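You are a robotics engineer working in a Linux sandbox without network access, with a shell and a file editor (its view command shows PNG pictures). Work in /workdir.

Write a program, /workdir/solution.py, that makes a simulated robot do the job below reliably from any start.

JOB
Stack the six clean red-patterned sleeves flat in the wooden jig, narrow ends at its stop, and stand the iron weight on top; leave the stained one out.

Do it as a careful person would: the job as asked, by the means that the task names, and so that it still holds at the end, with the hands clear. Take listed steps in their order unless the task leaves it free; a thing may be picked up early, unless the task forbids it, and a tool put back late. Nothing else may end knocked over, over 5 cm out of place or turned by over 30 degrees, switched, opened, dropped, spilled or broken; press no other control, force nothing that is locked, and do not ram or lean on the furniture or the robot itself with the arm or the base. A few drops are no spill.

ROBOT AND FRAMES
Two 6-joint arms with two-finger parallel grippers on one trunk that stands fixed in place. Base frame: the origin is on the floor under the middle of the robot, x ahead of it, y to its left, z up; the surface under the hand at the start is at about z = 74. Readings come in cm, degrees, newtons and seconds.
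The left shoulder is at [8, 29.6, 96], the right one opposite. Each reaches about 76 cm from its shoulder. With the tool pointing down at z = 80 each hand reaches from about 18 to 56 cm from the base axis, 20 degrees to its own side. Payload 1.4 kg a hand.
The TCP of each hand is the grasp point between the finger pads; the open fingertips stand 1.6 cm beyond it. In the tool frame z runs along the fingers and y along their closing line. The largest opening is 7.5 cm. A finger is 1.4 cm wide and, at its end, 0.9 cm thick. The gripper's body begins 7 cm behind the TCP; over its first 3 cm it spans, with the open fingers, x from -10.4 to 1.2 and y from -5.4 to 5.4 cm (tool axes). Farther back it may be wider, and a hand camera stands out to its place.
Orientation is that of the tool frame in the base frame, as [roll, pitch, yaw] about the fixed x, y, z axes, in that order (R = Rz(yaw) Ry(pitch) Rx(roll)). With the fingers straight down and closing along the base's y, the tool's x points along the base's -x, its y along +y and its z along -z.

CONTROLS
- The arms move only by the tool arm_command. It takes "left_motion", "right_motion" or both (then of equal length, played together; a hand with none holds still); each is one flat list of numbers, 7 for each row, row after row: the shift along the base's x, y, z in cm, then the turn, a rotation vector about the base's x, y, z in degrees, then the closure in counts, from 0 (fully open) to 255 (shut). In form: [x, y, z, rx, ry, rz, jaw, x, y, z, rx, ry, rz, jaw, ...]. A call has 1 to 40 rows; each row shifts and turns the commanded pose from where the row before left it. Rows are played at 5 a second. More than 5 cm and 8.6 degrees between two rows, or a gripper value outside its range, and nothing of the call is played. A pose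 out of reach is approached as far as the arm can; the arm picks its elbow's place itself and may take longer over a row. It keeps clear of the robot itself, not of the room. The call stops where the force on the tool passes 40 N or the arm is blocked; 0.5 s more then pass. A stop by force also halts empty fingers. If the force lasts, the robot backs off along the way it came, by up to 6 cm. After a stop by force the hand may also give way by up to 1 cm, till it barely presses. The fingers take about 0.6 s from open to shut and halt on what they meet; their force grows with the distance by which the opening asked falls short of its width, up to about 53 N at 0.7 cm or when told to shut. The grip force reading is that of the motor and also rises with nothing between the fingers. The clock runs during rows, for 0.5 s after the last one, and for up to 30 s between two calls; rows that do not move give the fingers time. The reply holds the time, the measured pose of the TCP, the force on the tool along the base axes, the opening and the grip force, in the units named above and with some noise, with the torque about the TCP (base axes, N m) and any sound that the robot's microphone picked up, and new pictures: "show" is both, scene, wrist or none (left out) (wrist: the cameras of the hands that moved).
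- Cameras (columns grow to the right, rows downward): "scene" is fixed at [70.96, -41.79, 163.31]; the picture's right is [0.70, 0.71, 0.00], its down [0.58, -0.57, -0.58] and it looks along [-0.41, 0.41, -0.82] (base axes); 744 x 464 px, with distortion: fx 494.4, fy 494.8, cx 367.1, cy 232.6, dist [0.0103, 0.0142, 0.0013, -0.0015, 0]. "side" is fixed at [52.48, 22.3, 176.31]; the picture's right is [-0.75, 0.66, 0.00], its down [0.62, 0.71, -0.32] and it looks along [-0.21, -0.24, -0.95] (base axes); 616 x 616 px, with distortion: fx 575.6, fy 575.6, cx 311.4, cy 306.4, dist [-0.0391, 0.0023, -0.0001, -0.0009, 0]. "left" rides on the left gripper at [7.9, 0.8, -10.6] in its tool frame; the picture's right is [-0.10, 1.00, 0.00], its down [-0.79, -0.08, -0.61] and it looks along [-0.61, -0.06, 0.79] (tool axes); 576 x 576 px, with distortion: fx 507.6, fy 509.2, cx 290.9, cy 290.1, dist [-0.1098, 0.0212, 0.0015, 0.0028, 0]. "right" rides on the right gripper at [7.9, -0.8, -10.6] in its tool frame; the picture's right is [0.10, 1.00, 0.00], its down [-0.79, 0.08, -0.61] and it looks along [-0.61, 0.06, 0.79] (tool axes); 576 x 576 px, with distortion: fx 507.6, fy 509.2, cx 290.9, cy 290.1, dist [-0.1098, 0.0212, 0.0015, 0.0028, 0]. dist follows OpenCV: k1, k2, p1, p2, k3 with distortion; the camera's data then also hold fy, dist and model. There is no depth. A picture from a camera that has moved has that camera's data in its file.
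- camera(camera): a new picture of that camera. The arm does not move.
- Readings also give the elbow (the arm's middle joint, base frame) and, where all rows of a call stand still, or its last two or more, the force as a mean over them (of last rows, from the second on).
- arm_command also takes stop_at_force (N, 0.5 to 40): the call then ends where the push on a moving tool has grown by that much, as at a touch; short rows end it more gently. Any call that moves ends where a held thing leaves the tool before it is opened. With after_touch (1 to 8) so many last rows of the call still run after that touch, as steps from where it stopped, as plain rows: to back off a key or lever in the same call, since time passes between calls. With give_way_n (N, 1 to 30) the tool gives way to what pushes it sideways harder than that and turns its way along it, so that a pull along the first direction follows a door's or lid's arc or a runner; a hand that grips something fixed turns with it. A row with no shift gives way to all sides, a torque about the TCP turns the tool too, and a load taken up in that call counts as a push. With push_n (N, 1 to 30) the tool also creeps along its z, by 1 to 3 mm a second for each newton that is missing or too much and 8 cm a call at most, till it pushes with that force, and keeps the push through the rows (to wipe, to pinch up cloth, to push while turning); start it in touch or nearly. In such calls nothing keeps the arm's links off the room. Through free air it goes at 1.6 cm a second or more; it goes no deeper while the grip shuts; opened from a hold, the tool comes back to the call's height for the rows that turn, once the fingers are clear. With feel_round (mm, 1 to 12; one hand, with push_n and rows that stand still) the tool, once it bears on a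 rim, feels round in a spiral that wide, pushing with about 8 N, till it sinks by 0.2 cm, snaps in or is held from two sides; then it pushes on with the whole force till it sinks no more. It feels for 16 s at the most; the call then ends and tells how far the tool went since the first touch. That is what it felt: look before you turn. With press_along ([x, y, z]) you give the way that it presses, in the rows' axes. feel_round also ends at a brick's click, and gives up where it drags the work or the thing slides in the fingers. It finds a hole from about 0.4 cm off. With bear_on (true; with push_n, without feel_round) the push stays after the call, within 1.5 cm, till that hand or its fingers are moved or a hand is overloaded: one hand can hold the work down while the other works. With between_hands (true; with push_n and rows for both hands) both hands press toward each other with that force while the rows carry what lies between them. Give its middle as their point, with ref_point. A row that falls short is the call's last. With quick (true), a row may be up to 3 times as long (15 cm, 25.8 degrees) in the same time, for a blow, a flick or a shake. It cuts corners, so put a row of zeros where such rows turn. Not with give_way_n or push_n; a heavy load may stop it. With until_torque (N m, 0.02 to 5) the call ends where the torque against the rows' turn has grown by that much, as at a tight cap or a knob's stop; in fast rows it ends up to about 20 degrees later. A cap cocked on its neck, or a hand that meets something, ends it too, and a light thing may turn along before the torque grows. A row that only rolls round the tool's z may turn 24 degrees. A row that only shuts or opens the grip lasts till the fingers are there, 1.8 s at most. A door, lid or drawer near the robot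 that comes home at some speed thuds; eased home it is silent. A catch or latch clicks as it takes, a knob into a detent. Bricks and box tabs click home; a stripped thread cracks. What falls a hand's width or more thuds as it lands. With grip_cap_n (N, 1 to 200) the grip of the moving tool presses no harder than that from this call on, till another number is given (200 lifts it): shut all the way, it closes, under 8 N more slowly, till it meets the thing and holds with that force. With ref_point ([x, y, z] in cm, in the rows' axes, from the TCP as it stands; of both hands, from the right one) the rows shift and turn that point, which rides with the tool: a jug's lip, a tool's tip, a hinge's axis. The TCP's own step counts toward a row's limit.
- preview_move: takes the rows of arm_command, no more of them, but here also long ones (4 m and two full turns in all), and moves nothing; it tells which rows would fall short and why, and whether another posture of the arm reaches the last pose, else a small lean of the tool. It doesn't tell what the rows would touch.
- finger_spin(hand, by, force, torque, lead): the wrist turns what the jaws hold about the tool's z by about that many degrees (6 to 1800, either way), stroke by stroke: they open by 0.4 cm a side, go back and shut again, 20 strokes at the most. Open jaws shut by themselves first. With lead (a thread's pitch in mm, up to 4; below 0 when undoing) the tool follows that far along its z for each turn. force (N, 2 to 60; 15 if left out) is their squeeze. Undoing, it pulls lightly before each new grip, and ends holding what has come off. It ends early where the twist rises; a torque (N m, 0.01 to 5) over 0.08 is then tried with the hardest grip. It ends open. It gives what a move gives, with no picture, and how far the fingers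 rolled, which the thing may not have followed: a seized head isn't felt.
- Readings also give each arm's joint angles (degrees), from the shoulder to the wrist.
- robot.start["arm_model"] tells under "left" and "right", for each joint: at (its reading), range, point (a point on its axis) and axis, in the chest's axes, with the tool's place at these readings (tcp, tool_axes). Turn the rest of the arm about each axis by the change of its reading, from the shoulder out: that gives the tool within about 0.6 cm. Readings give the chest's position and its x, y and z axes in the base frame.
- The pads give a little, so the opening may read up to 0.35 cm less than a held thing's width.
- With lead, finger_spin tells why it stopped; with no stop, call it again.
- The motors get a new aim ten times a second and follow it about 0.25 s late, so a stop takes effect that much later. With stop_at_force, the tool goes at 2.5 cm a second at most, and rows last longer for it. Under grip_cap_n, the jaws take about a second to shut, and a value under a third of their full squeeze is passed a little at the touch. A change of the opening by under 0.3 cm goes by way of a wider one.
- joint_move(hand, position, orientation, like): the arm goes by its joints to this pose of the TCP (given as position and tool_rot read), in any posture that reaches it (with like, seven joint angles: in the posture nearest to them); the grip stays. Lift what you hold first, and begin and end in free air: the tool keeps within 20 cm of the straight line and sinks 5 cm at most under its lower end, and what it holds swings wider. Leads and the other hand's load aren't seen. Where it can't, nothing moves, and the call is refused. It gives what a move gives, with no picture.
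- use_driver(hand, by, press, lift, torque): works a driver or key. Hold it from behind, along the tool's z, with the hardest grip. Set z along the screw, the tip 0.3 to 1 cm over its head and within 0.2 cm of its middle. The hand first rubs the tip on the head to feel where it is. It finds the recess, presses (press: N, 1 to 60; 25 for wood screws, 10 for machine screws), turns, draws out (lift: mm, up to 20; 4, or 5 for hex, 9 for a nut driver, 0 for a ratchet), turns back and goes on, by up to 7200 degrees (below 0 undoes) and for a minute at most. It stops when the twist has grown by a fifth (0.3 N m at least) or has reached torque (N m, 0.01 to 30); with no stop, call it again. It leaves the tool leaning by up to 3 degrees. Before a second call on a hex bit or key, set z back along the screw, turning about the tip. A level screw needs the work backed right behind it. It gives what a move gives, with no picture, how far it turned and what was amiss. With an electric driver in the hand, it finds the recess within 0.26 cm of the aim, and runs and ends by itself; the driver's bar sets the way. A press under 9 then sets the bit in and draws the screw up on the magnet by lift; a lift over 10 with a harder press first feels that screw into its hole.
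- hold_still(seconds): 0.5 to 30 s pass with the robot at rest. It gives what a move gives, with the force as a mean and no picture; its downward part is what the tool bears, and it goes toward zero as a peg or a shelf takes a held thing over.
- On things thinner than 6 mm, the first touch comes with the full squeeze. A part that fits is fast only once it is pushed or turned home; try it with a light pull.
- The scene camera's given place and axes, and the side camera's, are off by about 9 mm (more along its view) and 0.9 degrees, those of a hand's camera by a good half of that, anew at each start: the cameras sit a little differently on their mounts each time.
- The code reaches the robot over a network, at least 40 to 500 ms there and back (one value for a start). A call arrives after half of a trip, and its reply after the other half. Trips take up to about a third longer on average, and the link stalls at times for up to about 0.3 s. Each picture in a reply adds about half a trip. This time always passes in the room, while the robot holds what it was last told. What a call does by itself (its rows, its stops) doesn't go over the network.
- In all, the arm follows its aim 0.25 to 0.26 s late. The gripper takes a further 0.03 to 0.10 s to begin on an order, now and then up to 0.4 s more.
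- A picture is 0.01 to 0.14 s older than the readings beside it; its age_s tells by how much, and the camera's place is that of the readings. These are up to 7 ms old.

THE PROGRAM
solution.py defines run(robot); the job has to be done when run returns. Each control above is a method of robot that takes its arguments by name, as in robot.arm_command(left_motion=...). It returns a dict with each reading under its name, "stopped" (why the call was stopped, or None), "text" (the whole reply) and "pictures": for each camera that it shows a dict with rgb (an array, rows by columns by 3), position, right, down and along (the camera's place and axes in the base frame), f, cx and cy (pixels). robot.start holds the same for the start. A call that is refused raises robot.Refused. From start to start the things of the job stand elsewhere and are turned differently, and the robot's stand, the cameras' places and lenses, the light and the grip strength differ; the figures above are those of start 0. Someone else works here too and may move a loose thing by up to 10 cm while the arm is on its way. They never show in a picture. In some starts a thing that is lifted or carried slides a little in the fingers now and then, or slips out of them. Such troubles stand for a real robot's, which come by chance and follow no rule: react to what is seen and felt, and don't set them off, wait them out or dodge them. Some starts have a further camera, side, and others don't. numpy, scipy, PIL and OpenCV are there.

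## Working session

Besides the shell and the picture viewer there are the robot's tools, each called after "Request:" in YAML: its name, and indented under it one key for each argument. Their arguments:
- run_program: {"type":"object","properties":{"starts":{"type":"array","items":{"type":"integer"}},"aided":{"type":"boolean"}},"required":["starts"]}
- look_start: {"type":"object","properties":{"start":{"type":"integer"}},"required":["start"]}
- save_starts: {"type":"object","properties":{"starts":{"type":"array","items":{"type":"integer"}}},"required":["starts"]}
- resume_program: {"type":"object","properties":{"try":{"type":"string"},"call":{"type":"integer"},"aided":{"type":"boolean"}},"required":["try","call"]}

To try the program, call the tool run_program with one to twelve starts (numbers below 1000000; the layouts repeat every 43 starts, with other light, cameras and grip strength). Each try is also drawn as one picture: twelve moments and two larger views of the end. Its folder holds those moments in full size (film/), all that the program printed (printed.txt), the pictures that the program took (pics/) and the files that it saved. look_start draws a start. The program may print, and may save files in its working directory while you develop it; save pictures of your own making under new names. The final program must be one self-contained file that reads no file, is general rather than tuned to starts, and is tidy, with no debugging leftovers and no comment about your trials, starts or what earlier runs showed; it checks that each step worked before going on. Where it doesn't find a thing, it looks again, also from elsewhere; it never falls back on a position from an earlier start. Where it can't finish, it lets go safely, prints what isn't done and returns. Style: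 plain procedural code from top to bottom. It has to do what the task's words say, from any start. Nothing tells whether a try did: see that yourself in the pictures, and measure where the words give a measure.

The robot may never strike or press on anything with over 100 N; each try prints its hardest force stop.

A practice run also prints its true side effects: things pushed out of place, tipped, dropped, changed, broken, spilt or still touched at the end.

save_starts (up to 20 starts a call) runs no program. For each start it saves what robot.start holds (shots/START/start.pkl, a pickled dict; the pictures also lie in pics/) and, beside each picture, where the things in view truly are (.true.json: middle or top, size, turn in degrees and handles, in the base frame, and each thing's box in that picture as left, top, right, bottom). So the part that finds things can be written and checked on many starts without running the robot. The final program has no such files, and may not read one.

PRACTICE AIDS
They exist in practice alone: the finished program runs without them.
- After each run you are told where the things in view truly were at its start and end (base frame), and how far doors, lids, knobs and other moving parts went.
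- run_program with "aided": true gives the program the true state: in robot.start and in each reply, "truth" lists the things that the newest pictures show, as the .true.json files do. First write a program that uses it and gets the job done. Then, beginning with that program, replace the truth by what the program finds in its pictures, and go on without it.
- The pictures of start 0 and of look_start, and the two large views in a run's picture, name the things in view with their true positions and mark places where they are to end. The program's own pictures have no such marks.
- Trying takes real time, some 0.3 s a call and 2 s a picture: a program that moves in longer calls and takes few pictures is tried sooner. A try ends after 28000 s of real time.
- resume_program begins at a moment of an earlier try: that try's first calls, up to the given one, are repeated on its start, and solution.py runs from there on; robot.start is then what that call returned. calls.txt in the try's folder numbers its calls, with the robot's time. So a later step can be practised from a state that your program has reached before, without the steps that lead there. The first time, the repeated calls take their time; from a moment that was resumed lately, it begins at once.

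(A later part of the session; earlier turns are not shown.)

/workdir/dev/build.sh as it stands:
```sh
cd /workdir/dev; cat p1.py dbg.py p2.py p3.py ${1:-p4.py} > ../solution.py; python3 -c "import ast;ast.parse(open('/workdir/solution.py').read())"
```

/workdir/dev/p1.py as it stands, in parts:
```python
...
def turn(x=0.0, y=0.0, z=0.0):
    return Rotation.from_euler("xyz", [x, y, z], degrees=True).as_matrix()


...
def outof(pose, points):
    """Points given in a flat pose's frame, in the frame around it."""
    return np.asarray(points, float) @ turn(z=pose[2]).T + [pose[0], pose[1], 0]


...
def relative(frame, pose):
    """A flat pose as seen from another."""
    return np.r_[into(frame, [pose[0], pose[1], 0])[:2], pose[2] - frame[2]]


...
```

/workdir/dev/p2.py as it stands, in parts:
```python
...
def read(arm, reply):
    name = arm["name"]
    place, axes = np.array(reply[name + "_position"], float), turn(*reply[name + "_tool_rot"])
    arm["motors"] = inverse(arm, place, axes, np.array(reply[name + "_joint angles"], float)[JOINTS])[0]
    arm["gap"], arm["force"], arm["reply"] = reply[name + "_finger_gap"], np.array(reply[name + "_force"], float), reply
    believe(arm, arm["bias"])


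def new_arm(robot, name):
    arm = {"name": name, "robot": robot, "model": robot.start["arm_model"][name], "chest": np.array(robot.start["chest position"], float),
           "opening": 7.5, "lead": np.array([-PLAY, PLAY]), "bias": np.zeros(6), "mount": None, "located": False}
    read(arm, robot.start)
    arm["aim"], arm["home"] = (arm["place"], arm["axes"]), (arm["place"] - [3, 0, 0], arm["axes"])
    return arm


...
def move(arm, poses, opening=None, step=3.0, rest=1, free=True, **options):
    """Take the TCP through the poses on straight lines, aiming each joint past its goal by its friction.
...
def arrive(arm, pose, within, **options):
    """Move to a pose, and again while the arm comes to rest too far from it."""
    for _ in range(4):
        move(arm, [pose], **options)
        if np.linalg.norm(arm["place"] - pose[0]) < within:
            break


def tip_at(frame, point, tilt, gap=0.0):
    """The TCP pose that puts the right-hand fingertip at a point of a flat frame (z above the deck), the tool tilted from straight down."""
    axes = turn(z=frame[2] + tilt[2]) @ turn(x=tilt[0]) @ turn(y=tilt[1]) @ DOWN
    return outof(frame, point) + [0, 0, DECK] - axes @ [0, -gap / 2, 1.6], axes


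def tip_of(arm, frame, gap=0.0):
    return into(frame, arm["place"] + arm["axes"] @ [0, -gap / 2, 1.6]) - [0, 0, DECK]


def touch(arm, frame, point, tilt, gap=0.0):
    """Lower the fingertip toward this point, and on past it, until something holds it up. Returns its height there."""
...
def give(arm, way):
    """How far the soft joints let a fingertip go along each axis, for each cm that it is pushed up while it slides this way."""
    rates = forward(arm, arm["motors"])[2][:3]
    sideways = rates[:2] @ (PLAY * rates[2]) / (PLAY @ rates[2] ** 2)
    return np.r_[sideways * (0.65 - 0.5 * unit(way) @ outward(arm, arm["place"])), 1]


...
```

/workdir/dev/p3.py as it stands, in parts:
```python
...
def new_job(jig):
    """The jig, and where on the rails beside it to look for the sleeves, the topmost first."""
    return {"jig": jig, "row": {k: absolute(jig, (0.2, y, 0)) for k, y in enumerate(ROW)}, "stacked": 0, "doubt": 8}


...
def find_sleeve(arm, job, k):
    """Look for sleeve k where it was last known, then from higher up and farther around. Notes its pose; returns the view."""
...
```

```bash
cd /workdir; sh dev/build.sh; cat > dev/snags.py <<'EOF'
import re,glob,numpy as np,sys
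def nums(s): return [float(v) for v in re.findall(r'-?\d+\.?\d*(?:e[-+]?\d+)?', s)]
rows=[]
for f in sorted(glob.glob('runs/0*/log.txt')):
    if int(f[5:8])<int(sys.argv[1]): continue
    L=open(f).read().replace('np.float64','').split('\n')
    i=0
    while i<len(L):
        if L[i].startswith('   drag'):
            j=i+1; touchF=None; F=[]; lastF=None; arm=None; lift=None
            while j<len(L) and (L[j].startswith('  mv') or 'touch' in L[j] or 'short' in L[j] or 'RESYNC' in L[j]):
                if L[j].startswith('  mv'):
                    arm=L[j].split()[1]; lastF=nums(L[j].split('F')[1].split('gap')[0])
                    if F and lift is None and not (j+1<len(L) and ('short' in L[j+1] or 'RESYNC' in L[j+1])): lift=lastF
                elif 'touch' in L[j]: touchF=lastF
                elif 'short' in L[j]: F.append(lastF)
                j+=1
            if F and touchF:
                F=np.array(F); rows.append((f[5:-8],arm,touchF[2],F[:,2].max(),np.hypot(F[:,0],F[:,1]).max(),lift[2] if lift else 0,' '.join(L[i].split())))
            i=j
        else: i+=1
print(len(rows))
for a in 'lr':
    r=np.array([x[2:6] for x in rows if x[1]==a]); print(a,len(r),'touch',np.percentile(r[:,0],[5,50,90,99]),'Fz',np.percentile(r[:,1],[5,50,90,99]),'Fxy',np.percentile(r[:,2],[5,50,90,99]))
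for x in rows:
    if x[4]>10 or x[5]<-9: print(x[0],x[1],'touch %.1f Fz %.1f Fxy %.1f lift %.1f'%x[2:6],x[6][:80])
EOF
python3 dev/snags.py 40
```

```text
437
l 419 touch [ 5.5    9.4   17.02  29.546] Fz [ 3.19  11.4   15.8   19.746] Fxy [ 5.68295344  7.46324326  9.50936362 15.63583766]
r 18 touch [ 6.19  9.85 14.37 15.  ] Fz [ 2.17   7.2    9.33  13.135] Fxy [ 5.51666931  6.43804422  7.26631549 33.1460988 ]
043_start0 l touch 9.1 Fz 4.1 Fxy 10.1 lift -2.4 drag [-0.13 -4.81 -2.13] [11.37 -1.5 0. ] (0, -8, (-50.06956616203849))
043_start0 l touch 9.9 Fz 2.7 Fxy 10.5 lift -3.4 drag [-0.15 -7.33 -1.39] [11.34 -1.5 0. ] (0, -8, (-48.265316351532014))
043_start0 l touch 6.6 Fz 2.3 Fxy 11.6 lift -2.0 drag [-0.27 -3.27 -5.74] [18.22 -1.49 0. ] (0, -16, (-47.57722868108298))
043_start0 l touch 7.8 Fz 2.7 Fxy 10.3 lift -2.2 drag [-0.11 -3.22 -3.12] [11.08 -1.5 0. ] (0, -8, (-51.670089286307544))
043_start0 l touch 8.5 Fz 2.0 Fxy 11.2 lift -2.2 drag [-0.14 -2.03 -5.7 ] [17.92 -1.49 0. ] (0, -16, (-48.10085073504217))
043_start0 l touch 7.5 Fz 1.7 Fxy 13.8 lift -2.5 drag [ -0.07 0.71 -16.14] [17.89 -1.58 0. ] (0, -16, (-60.528257500481814))
043_start0 l touch 6.7 Fz 1.7 Fxy 11.6 lift -2.8 drag [ -0.08 0.72 -16.31] [17.85 -1.58 0. ] (0, -16, (-60.83291986874365))
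043_start0 l touch 5.6 Fz 1.2 Fxy 12.1 lift -2.3 drag [ -0.17 0.88 -19.49] [17.62 -1.66 0. ] (0, -24, (-64.53364574031202))
043_start0 l touch 7.9 Fz 1.5 Fxy 12.4 lift -3.3 drag [ 0.01 0.31 -12.16] [16.63 -1.51 0. ] (0, -16, (-54.83160788735966))
043_start0 l touch 5.2 Fz 0.8 Fxy 11.4 lift -2.5 drag [ 0.04 0.58 -13.5 ] [16.44 -1.52 0. ] (0, -16, (-56.35533819832527))
046_start0 l touch 8.9 Fz 6.0 Fxy 10.7 lift -2.1 drag [ 0.18 2.36 -13.31] [18.84 -1.54 0. ] (0, -16, (-56.53111555825472))
046_start11 l touch 1.5 Fz 4.2 Fxy 10.5 lift -2.0 drag [-0.84 -7.73 -2.64] [11.47 -1.5 0. ] (0, -8, (-43.855811340328664))
046_start11 l touch 5.6 Fz 4.1 Fxy 11.8 lift 0.3 drag [-0.16 -1.27 -3.8 ] [11.65 -1.5 0. ] (0, -8, (-47.80101088505226))
053_start2 l touch 6.8 Fz 5.4 Fxy 11.6 lift -2.9 drag [-0.09 -7.09 -0.76] [11.78 -1.5 0. ] (0, -8, (-57.87815533529623))
053_start2 l touch 6.4 Fz 4.8 Fxy 10.2 lift -2.5 drag [-0.17 6.99 1.02] [11.74 1.5 0. ] (0, -8, (-53.79740770355643))
054_start11 l touch 5.4 Fz 4.4 Fxy 10.6 lift -2.6 drag [-0.18 -8.16 0.65] [11.69 -1.5 0. ] (0, -8, (-40.69041513202769))
054_start15 l touch 1.8 Fz 12.0 Fxy 10.9 lift -3.4 drag [-0.67 -7.15 0.29] [11.27 -1.5 0. ] (0, -8, (0.7908547172870422))
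054_start15 l touch 7.9 Fz 15.2 Fxy 17.4 lift -2.7 drag [ -1.67 -3.77 -12.85] [17.03 -1.52 0. ] (0, -8, (-12.353296590634658))
054_start15 l touch 11.0 Fz 9.1 Fxy 10.5 lift -2.8 drag [-0.77 -9.16 -0.56] [11.33 -1.5 0. ] (0, -8, (-0.056531933249493904))
054_start15 l touch 3.7 Fz 11.6 Fxy 18.7 lift 1.9 drag [ -1.45 2.91 -49.01] [22.55 -5.58 0. ] (0, -8, (-48.514065812931534))
054_start28 l touch 6.3 Fz 4.6 Fxy 11.2 lift -3.7 drag [-0.34 -7.5 -1.36] [11.67 -1.5 0. ] (0, -8, (-53.2189862141948))
054_start5 l touch 5.4 Fz 5.1 Fxy 12.1 lift -3.0 drag [-0.5 -8.55 0.16] [11.55 -1.5 0. ] (0, -16, (-43.89327122241607))
054_start8 l touch 18.1 Fz 18.8 Fxy 16.6 lift -1.7 drag [ 0.07 -6.86 -0.26] [11.84 -1.5 0. ] (0, -8, (-22.70129118748861))
062_start19 l touch 7.4 Fz 5.5 Fxy 10.3 lift -3.0 drag [-0.25 -7.76 0.16] [11.67 -1.5 0. ] (0, -16, (-52.09031877282699))
065_start44 l touch 5.3 Fz 5.0 Fxy 11.2 lift -3.8 drag [-0.73 -8.07 -0.24] [11.27 -1.5 0. ] (0, -8, (-41.39253092566108))
065_start48 l touch 5.9 Fz 4.2 Fxy 11.4 lift -2.6 drag [-0.31 -7.56 -0.17] [11.65 -1.5 0. ] (0, -16, (-47.10714482103697))
065_start51 l touch 16.6 Fz 12.8 Fxy 9.1 lift -33.0 drag [-0.58 -9.12 -0.44] [11.53 -1.5 0. ] (0, -8, (-36.80781157385344))
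065_start51 r touch 15.0 Fz 13.9 Fxy 38.4 lift 0.0 drag [-0.95 0. 0. ] (7, 0, 0) (0, -8, (55.0))
065_start58 l touch 14.4 Fz 15.0 Fxy 16.0 lift -4.3 drag [ 0.16 -7.08 -1.01] [11.9 -1.5 0. ] (0, -8, (-41.31082058612421))
065_start58 l touch 17.5 Fz 14.4 Fxy 18.8 lift -27.6 drag [ 0.46 -7.23 1.21] [12.01 -1.5 0. ] (0, -8, (-38.71485548707548))
```

```bash
cd /workdir; grep -v dump runs/065_start51/log.txt | sed 's/  */ /g; s/np.float64//g' | cut -c1-170 | awk '/^SLEEVE 6/{p=1} p' | head -90; cat runs/066_start58/printed.txt | head -30 | cut -c1-200
```

```text
SLEEVE 6
 mv r t 429.1 err [ 0.76 -0.32 -0.37] [-1.24 0.13 -0.66] F [-2.6 3. -0.1] gap 7.52 
 mv l t 431.5 err [-0.24 0.07 0.14] [-0.02 0.01 0.31] F [ 1.3 -1. 2.9] gap 7.5 
 cam [ 0. 0. -0.] [ 0.73 0.05 0.22 -0.88 -1.14 -0.1 ] 219 1.0
 sleeve 6 [-0.28 58.07 0.44] [ 0.07 0.12 -0.03 -0.5 0.22 -0.21] 248 [0.99 1.01] blot 0.0
 drag [-0.58 -9.12 -0.44] [11.53 -1.5 0. ] (0, -8, (-36.80781157385344))
 mv l t 433.6 err [-0.77 -0.23 -0.06] [-0.61 1.9 0.92] F [ 1.2 -0.3 1.4] gap 0.0 
 mv l t 435.2 err [-0.22 -0.06 -0.17] [-0.22 0.48 -0.18] F [ 0.9 -0.8 2.4] gap 0.0 
 mv l t 436.8 err [-0.27 -0.09 0.94] [-0.1 0.53 0.43] F [-1.9 -0.8 16.6] gap 0.0 
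 touch [-0.28 -0.09 -0.13] -1.072165379807987
 mv l t 438.3 err [1.01 1.68 0.91] [ 3.83 -2.02 0.2 ] F [2.6 3.7 8.1] gap 0.0 
 short [-0.06 -1.47 -0. ] [2.6 3.7 8.1]
 mv l t 440.5 err [1.01 1.94 0.86] [ 5.78 -1.67 -0.2 ] F [ 2.3 5.3 12.8] gap 0.0 
 short [-0.02 -0.71 0. ] [ 2.3 5.3 12.8]
 mv l t 442.7 err [1.19 2.4 0.88] [ 5.99 -2.54 -0.8 ] F [ 2.9 8.6 11.8] gap 0.0 
 short [-0.19 -0.67 0. ] [ 2.9 8.6 11.8]
 mv l t 444.1 err [-0.02 0.44 -3.83] [ 6.19 -2.3 -0.41] F [ -4.1 -9.2 -33. ] gap 0.0 
 mv l t 445.6 err [ 6.06 -1.79 -10.04] [ 3.37 -8.26 -22.51] F [ 0.5 -0.7 -1.2] gap 0.0 stopped in row 4 (left hand): the force on the tool passed its limit at 40 N (the r
 RESYNC 11.86 ['stopped in row 4 (left hand): the force on the tool passed its limit at 40 N (the readings are from after the stop); the commanded pose is now the measure
 mv l t 452.0 err [-0.02 0.09 0.2 ] [0.01 0.04 0.2 ] F [-2. -0.6 -2.8] gap 7.52 
 cam [ 0. 0. -0.] [-0.2 -0.09 -0.04 0.81 -0.62 -0.1 ] 301 1.03
 sleeve 6 [-0.78 49.99 0.43] [ 0.07 0.16 0.11 -0.21 0.43 -0.11] 354 [1.01 0.99] blot 0.0
 drag [-0.08 -9.69 -0.43] [11.78 -1.5 0. ] (0, -8, (-36.80125444548246))
 mv l t 454.6 err [-0.48 0.21 0.18] [0.29 1.25 1.74] F [-3.5 2. -0.3] gap 0.01 
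 mv l t 456.0 err [-0.11 0.09 0.12] [-0.12 0.41 0.14] F [ 0.1 -0.1 2.1] gap 0.01 
 mv l t 457.6 err [-0.31 0.09 1.12] [0.7 0.56 0.22] F [-4. 0.4 19.7] gap 0.01 
 touch [-0.32 0.11 0.05] -1.072165379807987
 mv l t 459.0 err [0.76 1.56 0.87] [ 4.41 -0.82 0.22] F [ 2.3 4.5 15.2] gap 0.01 
 short [ 0.04 -1.63 0. ] [ 2.3 4.5 15.2]
 mv l t 461.2 err [0.78 1.25 0.9 ] [ 3.45 -1.46 0.22] F [-2.6 5.5 12.5] gap 0.01 
 short [-0.01 -0.17 0. ] [-2.6 5.5 12.5]
 mv l t 463.1 err [0.81 0.85 0.99] [ 2.99 -1.51 -0.21] F [-3.8 6.6 13.7] gap 0.01 
 short [-0.03 0.34 -0. ] [-3.8 6.6 13.7]
 mv l t 464.5 err [ 0.61 -0.25 -0.17] [-0.03 -1.09 0.45] F [-1.9 -1.8 -2.9] gap 0.01 
 mv l t 466.5 err [ 0.15 -0.02 0.04] [ 0.01 -0.2 -0.05] F [ 3.8 -1.6 0. ] gap 7.43 
 cam [ 0. 0. -0.] [-0.3 -0.1 -0.14 0.59 -0.4 0.27] 283 1.02
 sleeve 6 [-0.98 40.19 0.98] [ 0.06 0.26 0.12 -0.13 0.42 -0.05] 321 [1.02 1.01] blot 0.0
 drag [ 0.04 -9.69 -0.98] [11.87 -1.5 0. ] (0, -8, (-37.34926383222107))
 mv l t 469.3 err [-0.13 0.06 0.06] [0.12 0.37 1.05] F [-4.1 2.9 -0.5] gap 0.0 
 mv l t 470.6 err [-0.2 -0.04 0.01] [ 0.09 0.13 -0.13] F [ 0.5 -0.3 2.6] gap 0.0 
 mv l t 472.2 err [-0.1 0.09 1.24] [0.21 0.28 0.17] F [-3.9 -0.6 19. ] gap 0.0 
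 touch [-0.11 0.1 0.17] -1.072165379807987
 mv l t 473.6 err [0.37 1.37 1.05] [ 3.67 -1.31 0.14] F [-3.4 5.8 17.4] gap 0.0 
 short [ 0.15 -1.61 -0. ] [-3.4 5.8 17.4]
 mv l t 475.9 err [0.07 1.4 1.17] [3.84 0.15 0.13] F [-3.5 8.6 13.1] gap 0.0 
 short [ 0.34 -0.52 -0. ] [-3.5 8.6 13.1]
 mv l t 477.8 err [0.15 1.07 1.32] [ 2.57 -0.35 0.18] F [-4.3 8.5 14.1] gap 0.0 
 short [ 0.02 0.17 -0. ] [-4.3 8.5 14.1]
 mv l t 479.2 err [ 0.37 -0.25 -0.24] [-0.24 -0.58 0.11] F [-2.2 -0.6 -3.5] gap 0.0 
 mv l t 481.2 err [ 0.23 -0.06 -0.08] [-0.2 -0.15 0.01] F [ 3.2 -3.9 -0.2] gap 7.5 
 cam [ 0. 0. -0.] [-0.32 0.06 -0.41 0.48 -0.59 0.17] 194 1.0
 sleeve 6 [-0.98 30.91 0.37] [0.06 0.16 0.06 0.3 0.35 0.13] 232 [0.97 1.01] blot 0.0
 mv l t 484.6 err [ 0.47 0.09 -0.11] [ 0.43 -1.29 0.22] F [-4.5 -1.5 -3. ] gap 7.5 
 mv r t 488.4 err [-1.43 -0.3 -0.63] [-2.59 2.49 1.31] F [-3.8 -3.6 2.7] gap 7.52 
 cam [ 0. 0. -0.] [-0.26 -0.24 -0.74 -2.32 0.35 0.19] 384 1.0
 sleeve 6 [-0.92 30.22 -0.31] [ 0.01 0.03 -0.08 -0.06 -0.17 -0.1 ] 425 [1.01 1. ] blot 0.0
 mv r t 491.6 err [ 0.03 0.17 -0.06] [ 0.11 -0.75 -0.08] F [-3.8 -4.5 1.7] gap 3.45 
 mv r t 493.2 err [ 0.04 -0.1 0.87] [ 0.64 -0.26 -0.29] F [-2.6 -2.1 9.5] gap 3.45 
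 touch [ 0.04 -0.08 -0.54] -1.4
 mv r t 494.6 err [ 0.11 0.05 -0.29] [ 0.31 0.03 -0.19] F [ 2.2 2.7 -4. ] gap 3.45 
 slid [ 0.11 -1.14 0.16]
 mv r t 496.0 err [0.14 0.08 0.29] [ 0.47 0.28 -0.67] F [-3.7 -5.2 2.5] gap 3.45 
 slid [ 0.12 -0.3 0.58]
 mv r t 497.4 err [-0.1 -0.2 -0.1] [-0. 0.4 -0.08] F [-3.2 -6.1 2.1] gap 3.45 
 slid [-0.11 0.2 0.1 ]
 mv r t 498.9 err [0.03 0.17 0.15] [ 0.3 -0.01 -0.19] F [-3.8 -6.1 2.3] gap 3.45 
 slid [0.03 1.68 0.32]
 mv r t 501.6 err [-0.18 -0.51 0.26] [-0.75 -0.44 -0.31] F [1. 0.6 3.7] gap 3.45 
 shut 15.52 [15.45 -2.66 2.14] 0.0
 mv r t 505.6 err [ 0.42 -0.14 0.49] [-0.47 -1.44 -0.29] F [ 3.6 3.6 -1.7] gap 0.0 
 mv r t 507.4 err [ 0.27 -0.27 0. ] [-1.29 -0.2 0.04] F [ 4.3 3.7 -3. ] gap 7.5 
 cam [ 0. 0. -0.] [ 0.06 -0.01 0.09 -0.03 0.28 0. ] 461 1.0
 sleeve 6 [-0.87 30.91 0.08] [-0. 0.06 -0.07 -0.04 -0.21 -0.05] 499 [1. 1.] blot 0.0
 mv r t 510.7 err [0.25 0.71 0.01] [ 1.11 -1.25 0.18] F [-3.4 -4.5 1.6] gap 3.39 
 mv r t 512.5 err [0.03 0.23 0.93] [ 1.63 -0.76 0.06] F [-1.7 -2.7 9.4] gap 3.39 
 touch [ 0.06 0.29 -0.49] -1.4
 mv r t 513.9 err [0.35 0.51 0.24] [ 1.54 -1.14 0.17] F [-1.6 -0.2 -3.9] gap 3.39 
 slid [ 0.4 -0.63 0.61]
 mv r t 515.3 err [0.2 0.08 0.18] [ 0.56 0.6 -1.28] F [-4. -6.4 2.7] gap 3.39 
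 slid [ 0.16 -0.31 0.4 ]
 mv r t 516.7 err [-0.1 -0.09 -0.05] [-0.47 -0.38 0.45] F [-4.4 -5.6 3.4] gap 3.39 
 slid [-0.08 0.3 0.09]
 mv r t 518.3 err [ 0.02 -0.02 0.01] [ 0.11 -0.02 -0.14] F [-3. -5.7 3.1] gap 3.39 
 slid [0.01 1.49 0.11]
 mv r t 520.7 err [-0.77 -1.1 -0.51] [-2.51 0.78 0. ] F [0.2 1.1 3.9] gap 3.39 
 shut 15.52 [15.02 -2.98 1.74] 0.02
 mv r t 524.4 err [-0.1 -0.55 -0.04] [-0.51 -0.73 0.14] F [ 2.3 3.3 -2.2] gap 0.02 
 mv r t 526.3 err [-0.38 -0.89 -0.46] [-1.7 0.65 0.2 ] F [ 3.8 0.4 -3.1] gap 7.5 
 cam [ 0. 0. -0.] [ 0. 0.08 0. 0.02 0.06 -0.04] 489 1.0
 sleeve 6 [-0.85 31.34 0.23] [-0. 0.03 -0.04 -0.02 -0.1 -0.04] 526 [1.01 0.99] blot 0.0
t: 298.9
left_position: [31.47, 15.51, 79.46]
left_tool_rot: [-174.9, 14.5, 139.7]
left_force: [-0.8, -0.2, -3.1]
left_torque: [0.02, -0.1, 0.1]
left_finger_gap: 0.0
left_grip_force: 40.6
left_joint angles: [26.9, 17.2, 0.0, 130.2, 19.7, 81.7, -13.1]
left_elbow: [14.9, 25.45, 121.19]
right_position: [27.32, -24.41, 91.23]
right_tool_rot: [136.0, 2.7, 165.6]
right_force: [0.5, -0.2, -2.7]
right_torque: [0.05, -0.03, 0.0]
right_finger_gap: 7.5
right_grip_force: 0.1
right_joint angles: [-16.5, -3.0, 0.0, 134.1, 48.2, 46.0, -2.9]
right_elbow: [6.59, -30.14, 122.38]
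left joints allow a turn about the tool's z of: [110.0, -140.0]
chest position: [0.02, 0.01, 96.02]
chest axes: [[1.0, 0.0, 0.0], [0.0, 1.0, 0.0], [0.0, 0.0, 1.0]]
stopped None
t 298.9
left_position [31.47, 15.51, 79.46]
left_tool_rot [-174.9, 14.5, 139.7]
left_force [-0.8, -0.2, -3.1]
left_torque [0.02, -0.1, 0.1]
left_finger_gap 0.0
left_grip_force 40.6
left_joint angles [26.9, 17.2, 0.0, 130.2, 19.7, 81.7, -13.1]
left_elbow [14.9, 25.45, 121.19]
```

```bash
cd /workdir; cat > dev/t_snag.py <<'EOF'


def run(robot):
    print([k for k in robot.start])
    right, left = new_arm(robot, "right"), new_arm(robot, "left")
    jig = np.array([19.7, -9.7, 0.0])
    job = dict(new_job(jig), doubt=3.5, stacked=4)
    job["row"] = {2: np.array([19.15, 5.7, 0.5]), 5: np.array([19.35, 18.1, 1.2]), 6: np.array([19.7, 49.0, 0.4])}
    move(left, [(left["place"] + [2, 0, 6], left["axes"])], 7.5, rest=2, show="wrist")
    find_sleeve(left, job, 5)
    arm = left
    for n in range(48):
        opening = (0, 0.4)[n // 2 % 2]
        press = 1.7
        if n % 8 == 0 and n:
            try:
                find_sleeve(left, job, 5)
            except Unfinished:
                return
        start = job["row"][5]
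        rel = relative(jig, start)
        sign = 1 if n % 2 == 0 else -1
        way = np.array([0, 9.0 * sign, 0])
        crossing = rel[1] + (11 - rel[0]) * np.tan(np.radians(rel[2]))
        point = outof(jig, (11, crossing + 1.5 * sign, 0))
        frame = np.array([point[0], point[1], 0])
        tilt = (0, -8, -38)
        off = turn(z=-38) @ turn(y=-8) @ [0.2, 0, 0]
        x, y, z = off
        move(arm, [tip_at(frame, (x, y, z + 5), tilt)], opening, rest=0)
        arrive(arm, tip_at(frame, (x, y, z + 1.5), tilt), 0.5)
        z = touch(arm, frame, (x, y, z - 1.1), tilt)
        f0 = arm["force"][2]
        ahead = -press * give(arm, way)
        x, y = tip_of(arm, frame)[:2]
        worst, fz = 0, 0
        for share in (0.2, 0.6, 1):
            place, axes = tip_at(frame + share * way, (x, y, z), tilt)
            ok = move(arm, [(place + ahead, axes)], step=1.2, free=False)
            short = (place - arm["place"]) * [1, 1, 0]
            worst, fz = max(worst, np.hypot(*arm["force"][:2])), max(fz, arm["force"][2])
            if not ok or np.hypot(*arm["force"][:2]) > 16:
                break
            ahead += 0.7 * short
        job["row"][5] = start + (arm["place"] - tip_at(frame, (x, y, z), tilt)[0]) * [1, 1, 0]
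        low = arm["place"]
        move(arm, [(arm["place"] + [0, 0, 2.5], axes)], step=2, free=False)
        rose = arm["place"][2] - low[2]
        print(n, 'open', opening, 'touch %.1f level %.2f Fz %.1f Fxy %.1f ok %d rose %.2f' % (f0, z, fz, worst, ok, rose), arm["force"], arm["reply"]["left_torque"], arm["gap"], arm["reply"]["left_grip_force"])
        if rose < 1:
            for cam in ("scene", "left"):
                r = robot.camera(camera=cam)
                print([t for t in r.get("truth", []) if "sleeve" in t["name"] and 12 < t["centre"][1] < 40])
            for o in (0.4, 1.0, 2.0):
                move(arm, [], o, rest=4, free=False)
                print('   opened', o, 'rose %.2f' % (arm["place"][2] - low[2]), arm["force"], arm["gap"], arm["reply"]["left_grip_force"])
                if arm["place"][2] - low[2] > 1:
                    break
            move(arm, [(arm["place"] + [0, 0, 3], axes)], step=2)
            try:
                find_sleeve(left, job, 5)
            except Unfinished:
                return
EOF
sh dev/build.sh t_snag.py
```

```text
(no output)
```

Request:
resume_program:
  try: "065_start58"
  call: 158
  aided: true

```text
start 58: the program ran to its end; ended at 505 s after 127 calls; force stops 4, the hardest at 40 N; side effects: none; picture: runs/067_start58/film.png
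truly, at the start (base frame, cm): red-patterned sleeve middle [33.4, 49.2, 75.0]; red-patterned sleeve middle [33.7, 41.9, 75.0]; red-patterned sleeve middle [34.0, 35.1, 75.0]; red-patterned sleeve middle [33.4, 27.9, 75.0]; red-patterned sleeve middle [34.0, 13.9, 75.0]; red-patterned sleeve middle [33.4, 6.8, 75.0]; round iron weight middle [55.2, -6.8, 76.3], turned -95.0 degrees; steel printing frame middle [26.0, -44.5, 74.9], turned -90.0 degrees; red locking key middle [31.5, -27.0, 75.0], turned -98.0 degrees; letter r block middle [42.8, -38.0, 75.2], turned -96.0 degrees; red locking key middle [23.5, -27.0, 75.0], turned -83.0 degrees; spit picture block middle [42.8, -31.5, 75.2], turned -2.0 degrees; letter a block middle [42.8, -25.0, 75.2], turned -87.0 degrees; letter a block middle [50.5, -36.1, 75.2], turned 88.0 degrees; letter s block middle [50.5, -41.7, 75.2], turned -93.0 degrees; letter o block middle [50.5, -30.6, 75.2], turned -85.0 degrees
truly, at the end (base frame, cm): red-patterned sleeve middle [33.4, 49.1, 75.0]; red-patterned sleeve middle [36.6, 18.6, 75.0]; red-patterned sleeve middle [33.7, -9.7, 75.4]; red-patterned sleeve middle [33.5, -9.6, 75.4]; red-patterned sleeve middle [33.5, -9.9, 75.3]; round iron weight middle [55.2, -6.8, 76.3], turned -95.0 degrees; stained red-patterned sleeve middle [33.4, 6.5, 75.0]; red locking key middle [23.5, -27.0, 75.0], turned -83.0 degrees; red locking key middle [31.5, -27.0, 75.0], turned -98.0 degrees; letter a block middle [42.8, -25.0, 75.2], turned -87.0 degrees; spit picture block middle [42.8, -31.5, 75.2], turned -2.0 degrees; steel printing frame middle [26.0, -44.5, 74.9], turned -90.0 degrees; letter r block middle [42.8, -38.0, 75.2], turned -96.0 degrees; letter m block middle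 [50.5, -25.0, 75.2], turned -94.0 degrees; letter o block middle [50.5, -30.6, 75.2], turned -85.0 degrees; letter a block middle [50.5, -36.1, 75.2], turned 88.0 degrees
ch 19.7 level 0.25 Fz 22.5 Fxy 8.1 ok 1 rose 2.41 [-5.   2.2  0.2] [-0.05, -0.03, -0.03] 0.36 0.0
3 open 0.4 touch 21.9 level 0.22 Fz 24.4 Fxy 10.2 ok 1 rose 2.71 [ 2.5 -3.2 -2.1] [0.02, -0.08, 0.08] 0.39 0.0
4 open 0 touch 19.1 level 0.26 Fz 29.3 Fxy 12.2 ok 1 rose 2.48 [-0.9  2.1 -4.1] [-0.03, -0.03, -0.06] 0.0 40.9
5 open 0 touch 22.3 level 0.20 Fz 25.6 Fxy 8.7 ok 1 rose 2.86 [ 2.2 -2.5 -0.3] [0.0, -0.07, 0.08] 0.0 40.9
6 open 0.4 touch 20.7 level 0.29 Fz 25.5 Fxy 7.1 ok 1 rose 2.46 [-5.4 -0.2  0.3] [-0.04, -0.09, -0.03] 0.4 0.0
7 open 0.4 touch 22.8 level 0.21 Fz 24.6 Fxy 10.6 ok 1 rose 2.83 [ 2.8 -2.5 -2.7] [0.03, -0.1, 0.03] 0.41 0.0
8 open 0 touch 20.5 level 0.37 Fz 23.9 Fxy 9.8 ok 1 rose 2.57 [ 0.   0.5 -3.3] [-0.04, -0.07, -0.08] 0.01 40.8
9 open 0 touch 22.7 level 0.34 Fz 23.2 Fxy 10.4 ok 1 rose 2.74 [-1.2 -1.6 -2.7] [-0.01, -0.07, 0.07] 0.01 40.7
10 open 0.4 touch 19.2 level 0.39 Fz 24.2 Fxy 8.1 ok 1 rose 2.50 [-1.7  1.3 -2.8] [-0.04, -0.1, -0.03] 0.41 0.1
11 open 0.4 touch 22.1 level 0.33 Fz 25.4 Fxy 10.1 ok 1 rose 2.57 [-1.8 -0.4 -3.4] [0.01, -0.1, 0.05] 0.42 0.1
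12 open 0 touch 20.0 level 0.36 Fz 25.7 Fxy 10.3 ok 0 rose 2.55 [ 0.7  1.9 -3. ] [-0.06, -0.06, -0.07] 0.01 40.4
13 open 0 touch 21.1 level 0.37 Fz 24.0 Fxy 8.1 ok 1 rose 2.61 [-1.  -0.1 -2.2] [-0.03, -0.1, 0.07] 0.01 40.8
14 open 0.4 touch 21.8 level 0.43 Fz 17.3 Fxy 26.6 ok 1 rose 0.40 [ -9.8   9.1 -15.8] [-0.71, -0.95, -0.35] 0.38 0.0
[{'name': 'red-patterned sleeve', 'centre': [36.6, 18.6, 75.0], 'corners': [[22.9, 16.3, 75.3], [49.5, 12.1, 74.6], [49.9, 24.1, 74.6], [23.1, 21.9, 75.0]], 'top_z': 75.4}]
[{'name': 'red-patterned sleeve', 'centre': [36.6, 18.6, 75.0], 'corners': [[22.9, 16.3, 75.3], [49.5, 12.1, 74.6], [49.9, 24.1, 74.6], [23.1, 21.9, 75.0]], 'top_z': 75.4}]
   opened 0.4 rose 0.42 [ -9.8   9.3 -16.1] 0.39 0.1
   opened 1.0 rose 2.81 [ 1.2  0.1 -1.7] 0.97 0.0
15 open 0.4 touch 18.8 level 0.50 Fz 20.9 Fxy 5.9 ok 0 rose 0.17 [ -2.5   0.3 -11.9] [0.0, -0.54, 0.23] 0.29 0.0
[{'name': 'red-patterned sleeve', 'centre': [36.6, 18.6, 75.0], 'corners': [[22.9, 16.2, 75.1], [49.5, 12.1, 74.6], [49.9, 24.1, 74.6], [23.0, 21.8, 75.1]], 'top_z': 75.2}]
[{'name': 'red-patterned sleeve', 'centre': [36.6, 18.6, 75.0], 'corners': [[22.9, 16.2, 75.1], [49.5, 12.1, 74.6], [49.9, 24.1, 74.6], [23.0, 21.8, 75.1]], 'top_z': 75.2}]
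   opened 0.4 rose 0.19 [ -3.1  -0.2 -14.4] 0.29 0.0
   opened 1.0 rose 0.26 [ -3.   -1.5 -13.4] 0.98 0.0
   opened 2.0 rose 0.37 [ -1.7  -1.4 -13.1] 1.96 0.0
```

```bash
cd /workdir; head -5 runs/067_start58/printed.txt | cut -c1-200; grep -v dump runs/067_start58/log.txt | sed 's/  */ /g; s/np.float64//g' | cut -c1-170 | tail -62; ls runs/067_start58/pics | tail -24 | tr '\n' ' '
```

```text
['stopped', 'text', 't', 'left_position', 'left_tool_rot', 'left_force', 'left_torque', 'left_finger_gap', 'left_grip_force', 'left_joint angles', 'left_elbow', 'right_position', 'right_tool_rot', 'ri
0 open 0 touch 19.8 level 0.26 Fz 14.1 Fxy 4.7 ok 0 rose 1.92 [-1.3  2.2 -0.7] [-0.08, -0.02, -0.04] 0.0 29.4
1 open 0 touch 18.3 level 0.29 Fz 4.3 Fxy 0.6 ok 0 rose 2.54 [-0.8 -1.3 -3.2] [0.05, -0.05, 0.05] 0.0 29.2
2 open 0.4 touch 19.7 level 0.25 Fz 22.5 Fxy 8.1 ok 1 rose 2.41 [-5.   2.2  0.2] [-0.05, -0.03, -0.03] 0.36 0.0
3 open 0.4 touch 21.9 level 0.22 Fz 24.4 Fxy 10.2 ok 1 rose 2.71 [ 2.5 -3.2 -2.1] [0.02, -0.08, 0.08] 0.39 0.0
 mv l t 414.2 err [1.33 2.02 1.72] [ 5.88 -2.92 -0.11] F [-4.3 9.5 21.9] gap 0.01 
 mv l t 416.4 err [1.48 1.55 1.8 ] [ 4.33 -3.01 0.2 ] F [-3.2 7.6 18. ] gap 0.01 
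 mv l t 417.7 err [0.35 0. 0.24] [-0.22 -0.9 -0.74] F [-1.2 -1.6 -2.7] gap 0.01 
 mv l t 418.8 err [ 0.41 -0.06 0.03] [-0.24 -0.84 -0.14] F [ 3.3 -2.7 -1.7] gap 0.36 
 mv l t 420.2 err [-0.04 -0.12 0.08] [-0.19 -0.12 -0.19] F [0.7 1. 3.1] gap 0.36 
 mv l t 421.7 err [0.09 0.01 1.47] [0.06 0.07 0.12] F [-2.3 -1.3 19.2] gap 0.36 
 touch [0.09 0.01 0.39] -1.072165379807987
 mv l t 423.2 err [ 1.62 -1.99 1.73] [-5.05 -2.15 -0.72] F [-1.1 -5.9 24.2] gap 0.35 
 mv l t 425.4 err [ 2.55 -2.62 1.69] [-6.78 -4.4 -0.82] F [ 0.2 -8.1 22.5] gap 0.35 
 mv l t 427.7 err [ 3.49 -1.82 1.63] [-5.23 -6.38 -0.79] F [ 1.2 -7.2 21.3] gap 0.46 
 mv l t 429.2 err [ 0.28 0.05 -0. ] [-0.13 -0.54 -0.01] F [-1.7 1.3 -2.8] gap 0.41 
 mv l t 430.4 err [0.51 0.04 0.11] [-0.22 -0.83 -0.5 ] F [ 4.5 0.8 -1.2] gap 0.41 
 mv l t 431.7 err [-0.06 0.08 0.07] [0.02 0.15 0.33] F [-1.2 0.8 2.8] gap 0.41 
 mv l t 433.2 err [ 0.04 -0.02 1.41] [ 0.63 0.31 -0.62] F [-1.8 -0.3 22.1] gap 0.41 
 touch [ 0.03 -0.01 0.33] -1.072165379807987
 mv l t 434.8 err [1.4 1.29 1.65] [ 3.88 -1.99 -0.35] F [ 2.2 4.6 25.4] gap 0.38 
 mv l t 436.9 err [1.07 2.19 1.68] [ 5.99 -2.27 -0.09] F [-3. 8.4 21.6] gap 0.32 
 mv l t 439.0 err [0.85 1.89 1.73] [ 5.17 -2.04 -0.05] F [-3.4 9.5 22. ] gap 0.32 
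 mv l t 440.4 err [ 0.24 -0.09 0.07] [-0.29 -0.99 -0.94] F [-1.8 -0.4 -3.4] gap 0.42 
 mv l t 441.5 err [ 0.43 -0.2 -0.26] [-0.27 -0.86 -0.33] F [-0.4 -0.6 -2.4] gap 0.01 
 mv l t 443.1 err [ 0.12 -0.03 -0.14] [-0.27 -0.36 -0.18] F [-1.1 -0.1 1.3] gap 0.01 
 mv l t 444.6 err [-0. -0.09 1.43] [0.05 0.06 0.32] F [-2.1 0.8 20. ] gap 0.01 
 touch [-0. -0.09 0.36] -1.072165379807987
 mv l t 446.2 err [ 1.62 -1.96 1.72] [-4.34 -2.32 -0.89] F [-1.4 -4.4 25.7] gap 0.01 
 mv l t 448.3 err [ 2.29 -3.18 1.7 ] [-6.79 -3.64 -0.4 ] F [ 0.1 -10.3 24.3] gap 0.01 
 mv l t 450.6 err [ 2.93 -8.04 1.86] [-7.31 -4. -0.65] F [ 0.4 -5.2 2.5] gap 0.01 stopped in row 9 (left hand): the force on the tool passed its limit at 40 N (the readin
 RESYNC 8.76 ['stopped in row 9 (left hand): the force on the tool passed its limit at 40 N (the readings are from after the stop); the commanded pose is now the measured
 mv l t 452.0 err [0.34 0.64 0.05] [ 0.6 -0.58 0.74] F [ 0.7 1.9 -3. ] gap 0.01 
 mv l t 453.1 err [ 0.26 0.73 -0.07] [ 1. -0.77 -0.21] F [-0.4 0.9 -4. ] gap 0.01 
 mv l t 454.5 err [-0.15 0.64 -0.02] [0.89 0.23 0.49] F [0.4 0.5 2. ] gap 0.01 
 mv l t 455.6 err [0.2 0.11 0. ] [ 0.11 -0.17 0.45] F [-3. 2.9 2.3] gap 0.01 
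 mv l t 457.2 err [0.2 0.02 1.44] [ 0.36 -0.15 -0.93] F [-3.2 2.1 21.1] gap 0.01 
 touch [0.21 0.03 0.37] -1.072165379807987
 mv l t 458.9 err [1.1 1.16 1.69] [ 4.39 -1.78 -0.44] F [ 1.6 2. 24. ] gap 0.01 
 mv l t 461.0 err [0.94 1.77 1.76] [ 5.12 -2.64 -0.59] F [-2.4 7.3 20. ] gap 0.01 
 mv l t 463.2 err [0.27 1.83 1.75] [ 4.85 -1.38 -0.35] F [-3.7 7.2 17.8] gap 0.01 
 mv l t 464.5 err [-0.03 0.22 0.11] [ 0.42 0.07 -0.88] F [-1. -0.1 -2.2] gap 0.01 
 mv l t 465.6 err [0.44 0.07 0.19] [-0.08 -0.63 -0.26] F [ 3.8 -3.6 -2.2] gap 0.4 
 mv l t 467.0 err [ 0.01 -0.08 0.09] [-0.03 0.1 -0.22] F [0.9 1.6 2.5] gap 0.4 
 mv l t 468.5 err [0.15 0.13 1.5 ] [ 0.31 -0.13 0.64] F [-1.4 -0.8 21.8] gap 0.4 
 touch [0.15 0.14 0.43] -1.072165379807987
 mv l t 470.2 err [ 1.62 -2.02 1.79] [-4.98 -2.85 -0.98] F [-0.7 -6.1 12.1] gap 0.37 
 mv l t 472.4 err [ 1.93 -4.4 1.6 ] [-4.98 -3.27 -0.82] F [ -1.8 -26.5 17.3] gap 0.35 
 mv l t 474.0 err [ 0.06 -0.65 -2.1 ] [-5.26 -3.28 -1.36] F [ -9.8 9.1 -15.8] gap 0.38 
 mv l t 479.4 err [-0.18 0.37 -0.12] [ 0.3 -0.3 -0.93] F [-0.8 -2.3 -2.9] gap 0.97 
 mv l t 481.4 err [-0.17 0.4 -0.04] [1.24 0.5 0.94] F [ 0. 0.2 -2.9] gap 7.5 
 cam [ 0. 0. -0.] [-0.16 0.07 -0.25 -0.03 -1.15 0.05] 133 0.89
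 sleeve 5 [ 2.94 28.77 -2.51] [-0.1 -0.37 -0.04 -0.4 -0.53 -0.09] 174 [0.97 1.01] blot 0.0
 mv l t 483.6 err [-0.39 -0.09 0.46] [-0.21 0.64 1.06] F [-4. 2.4 1.2] gap 0.34 
 mv l t 484.9 err [-0.09 0.08 0.22] [-0.12 -0.1 -0.28] F [-0.3 -1.1 2. ] gap 0.34 
 mv l t 486.5 err [ 0.1 -0.13 1.57] [-0.1 -0.22 0.44] F [-1.5 0.5 18.8] gap 0.34 
 touch [ 0.1 -0.13 0.5 ] -1.072165379807987
 mv l t 487.8 err [0.55 0.97 1.71] [ 3.03 -1.79 0.1 ] F [-2.2 5.5 20.9] gap 0.29 
 mv l t 489.7 err [0.44 5.6 1.82] [ 3.25 -1.83 0.13] F [-1.8 4.8 8.8] gap 0.29 stopped in row 6 (left hand): the force on the tool passed its limit at 40 N (the readings 
 RESYNC 5.91 ['stopped in row 6 (left hand): the force on the tool passed its limit at 40 N (the readings are from after the stop); the commanded pose is now the measured
 mv l t 491.0 err [ 0.04 0.25 -2.33] [ 3.08 -1.57 0.28] F [ -2.5 0.3 -11.9] gap 0.29 
 mv l t 499.7 err [-0.08 -0.06 -2.89] [ 2.16 -0.01 -0.25] F [ 1.2 -1.9 -18.8] gap 1.96 
 RESYNC 2.89 []
 mv l t 501.2 err [ 1.92 -3.57 -8.89] [ -1.87 -5.94 -16.22] F [-1.8 -1.3 -5. ] gap 4.05 stopped in row 4 (left hand): the arm was blocked; the commanded pose is now the m
 RESYNC 9.77 ['stopped in row 4 (left hand): the arm was blocked; the commanded pose is now the measured one']
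 mv l t 505.3 err [ 1.61 -3.52 -8.73] [ -1.81 -5.11 -14.75] F [ 0. -1.4 -1.3] gap 7.46 stopped in row 7 (left hand): the force on the tool changed by as much as was asked
 RESYNC 9.55 ["stopped in row 7 (left hand): the force on the tool changed by as much as was asked; the commanded pose now lies on the row's line, as far along as the too
196_left.json 196_left.png 197_left.json 197_left.png 258_left.json 258_left.png 311_scene.json 311_scene.png 312_left.json 312_left.png 316_left.json 316_left.png 323_scene.json 323_scene.png 324_left.json 324_left.png 329_left.json 329_left.png 330_left.json 330_left.png 
```

```bash
cd /workdir; python3 - <<'EOF'
from PIL import Image
P='runs/067_start58/pics/'
ims=[Image.open(P+n).crop((150,200,430,480)).resize((640,640),Image.LANCZOS) for n in ('312_left.png','324_left.png','329_left.png','330_left.png')]
o=Image.new('RGB',(1280,1280))
for k,i in enumerate(ims): o.paste(i,(k%2*640,k//2*640))
o.save('dev/a.png')
EOF
```

```text
(no output)
```

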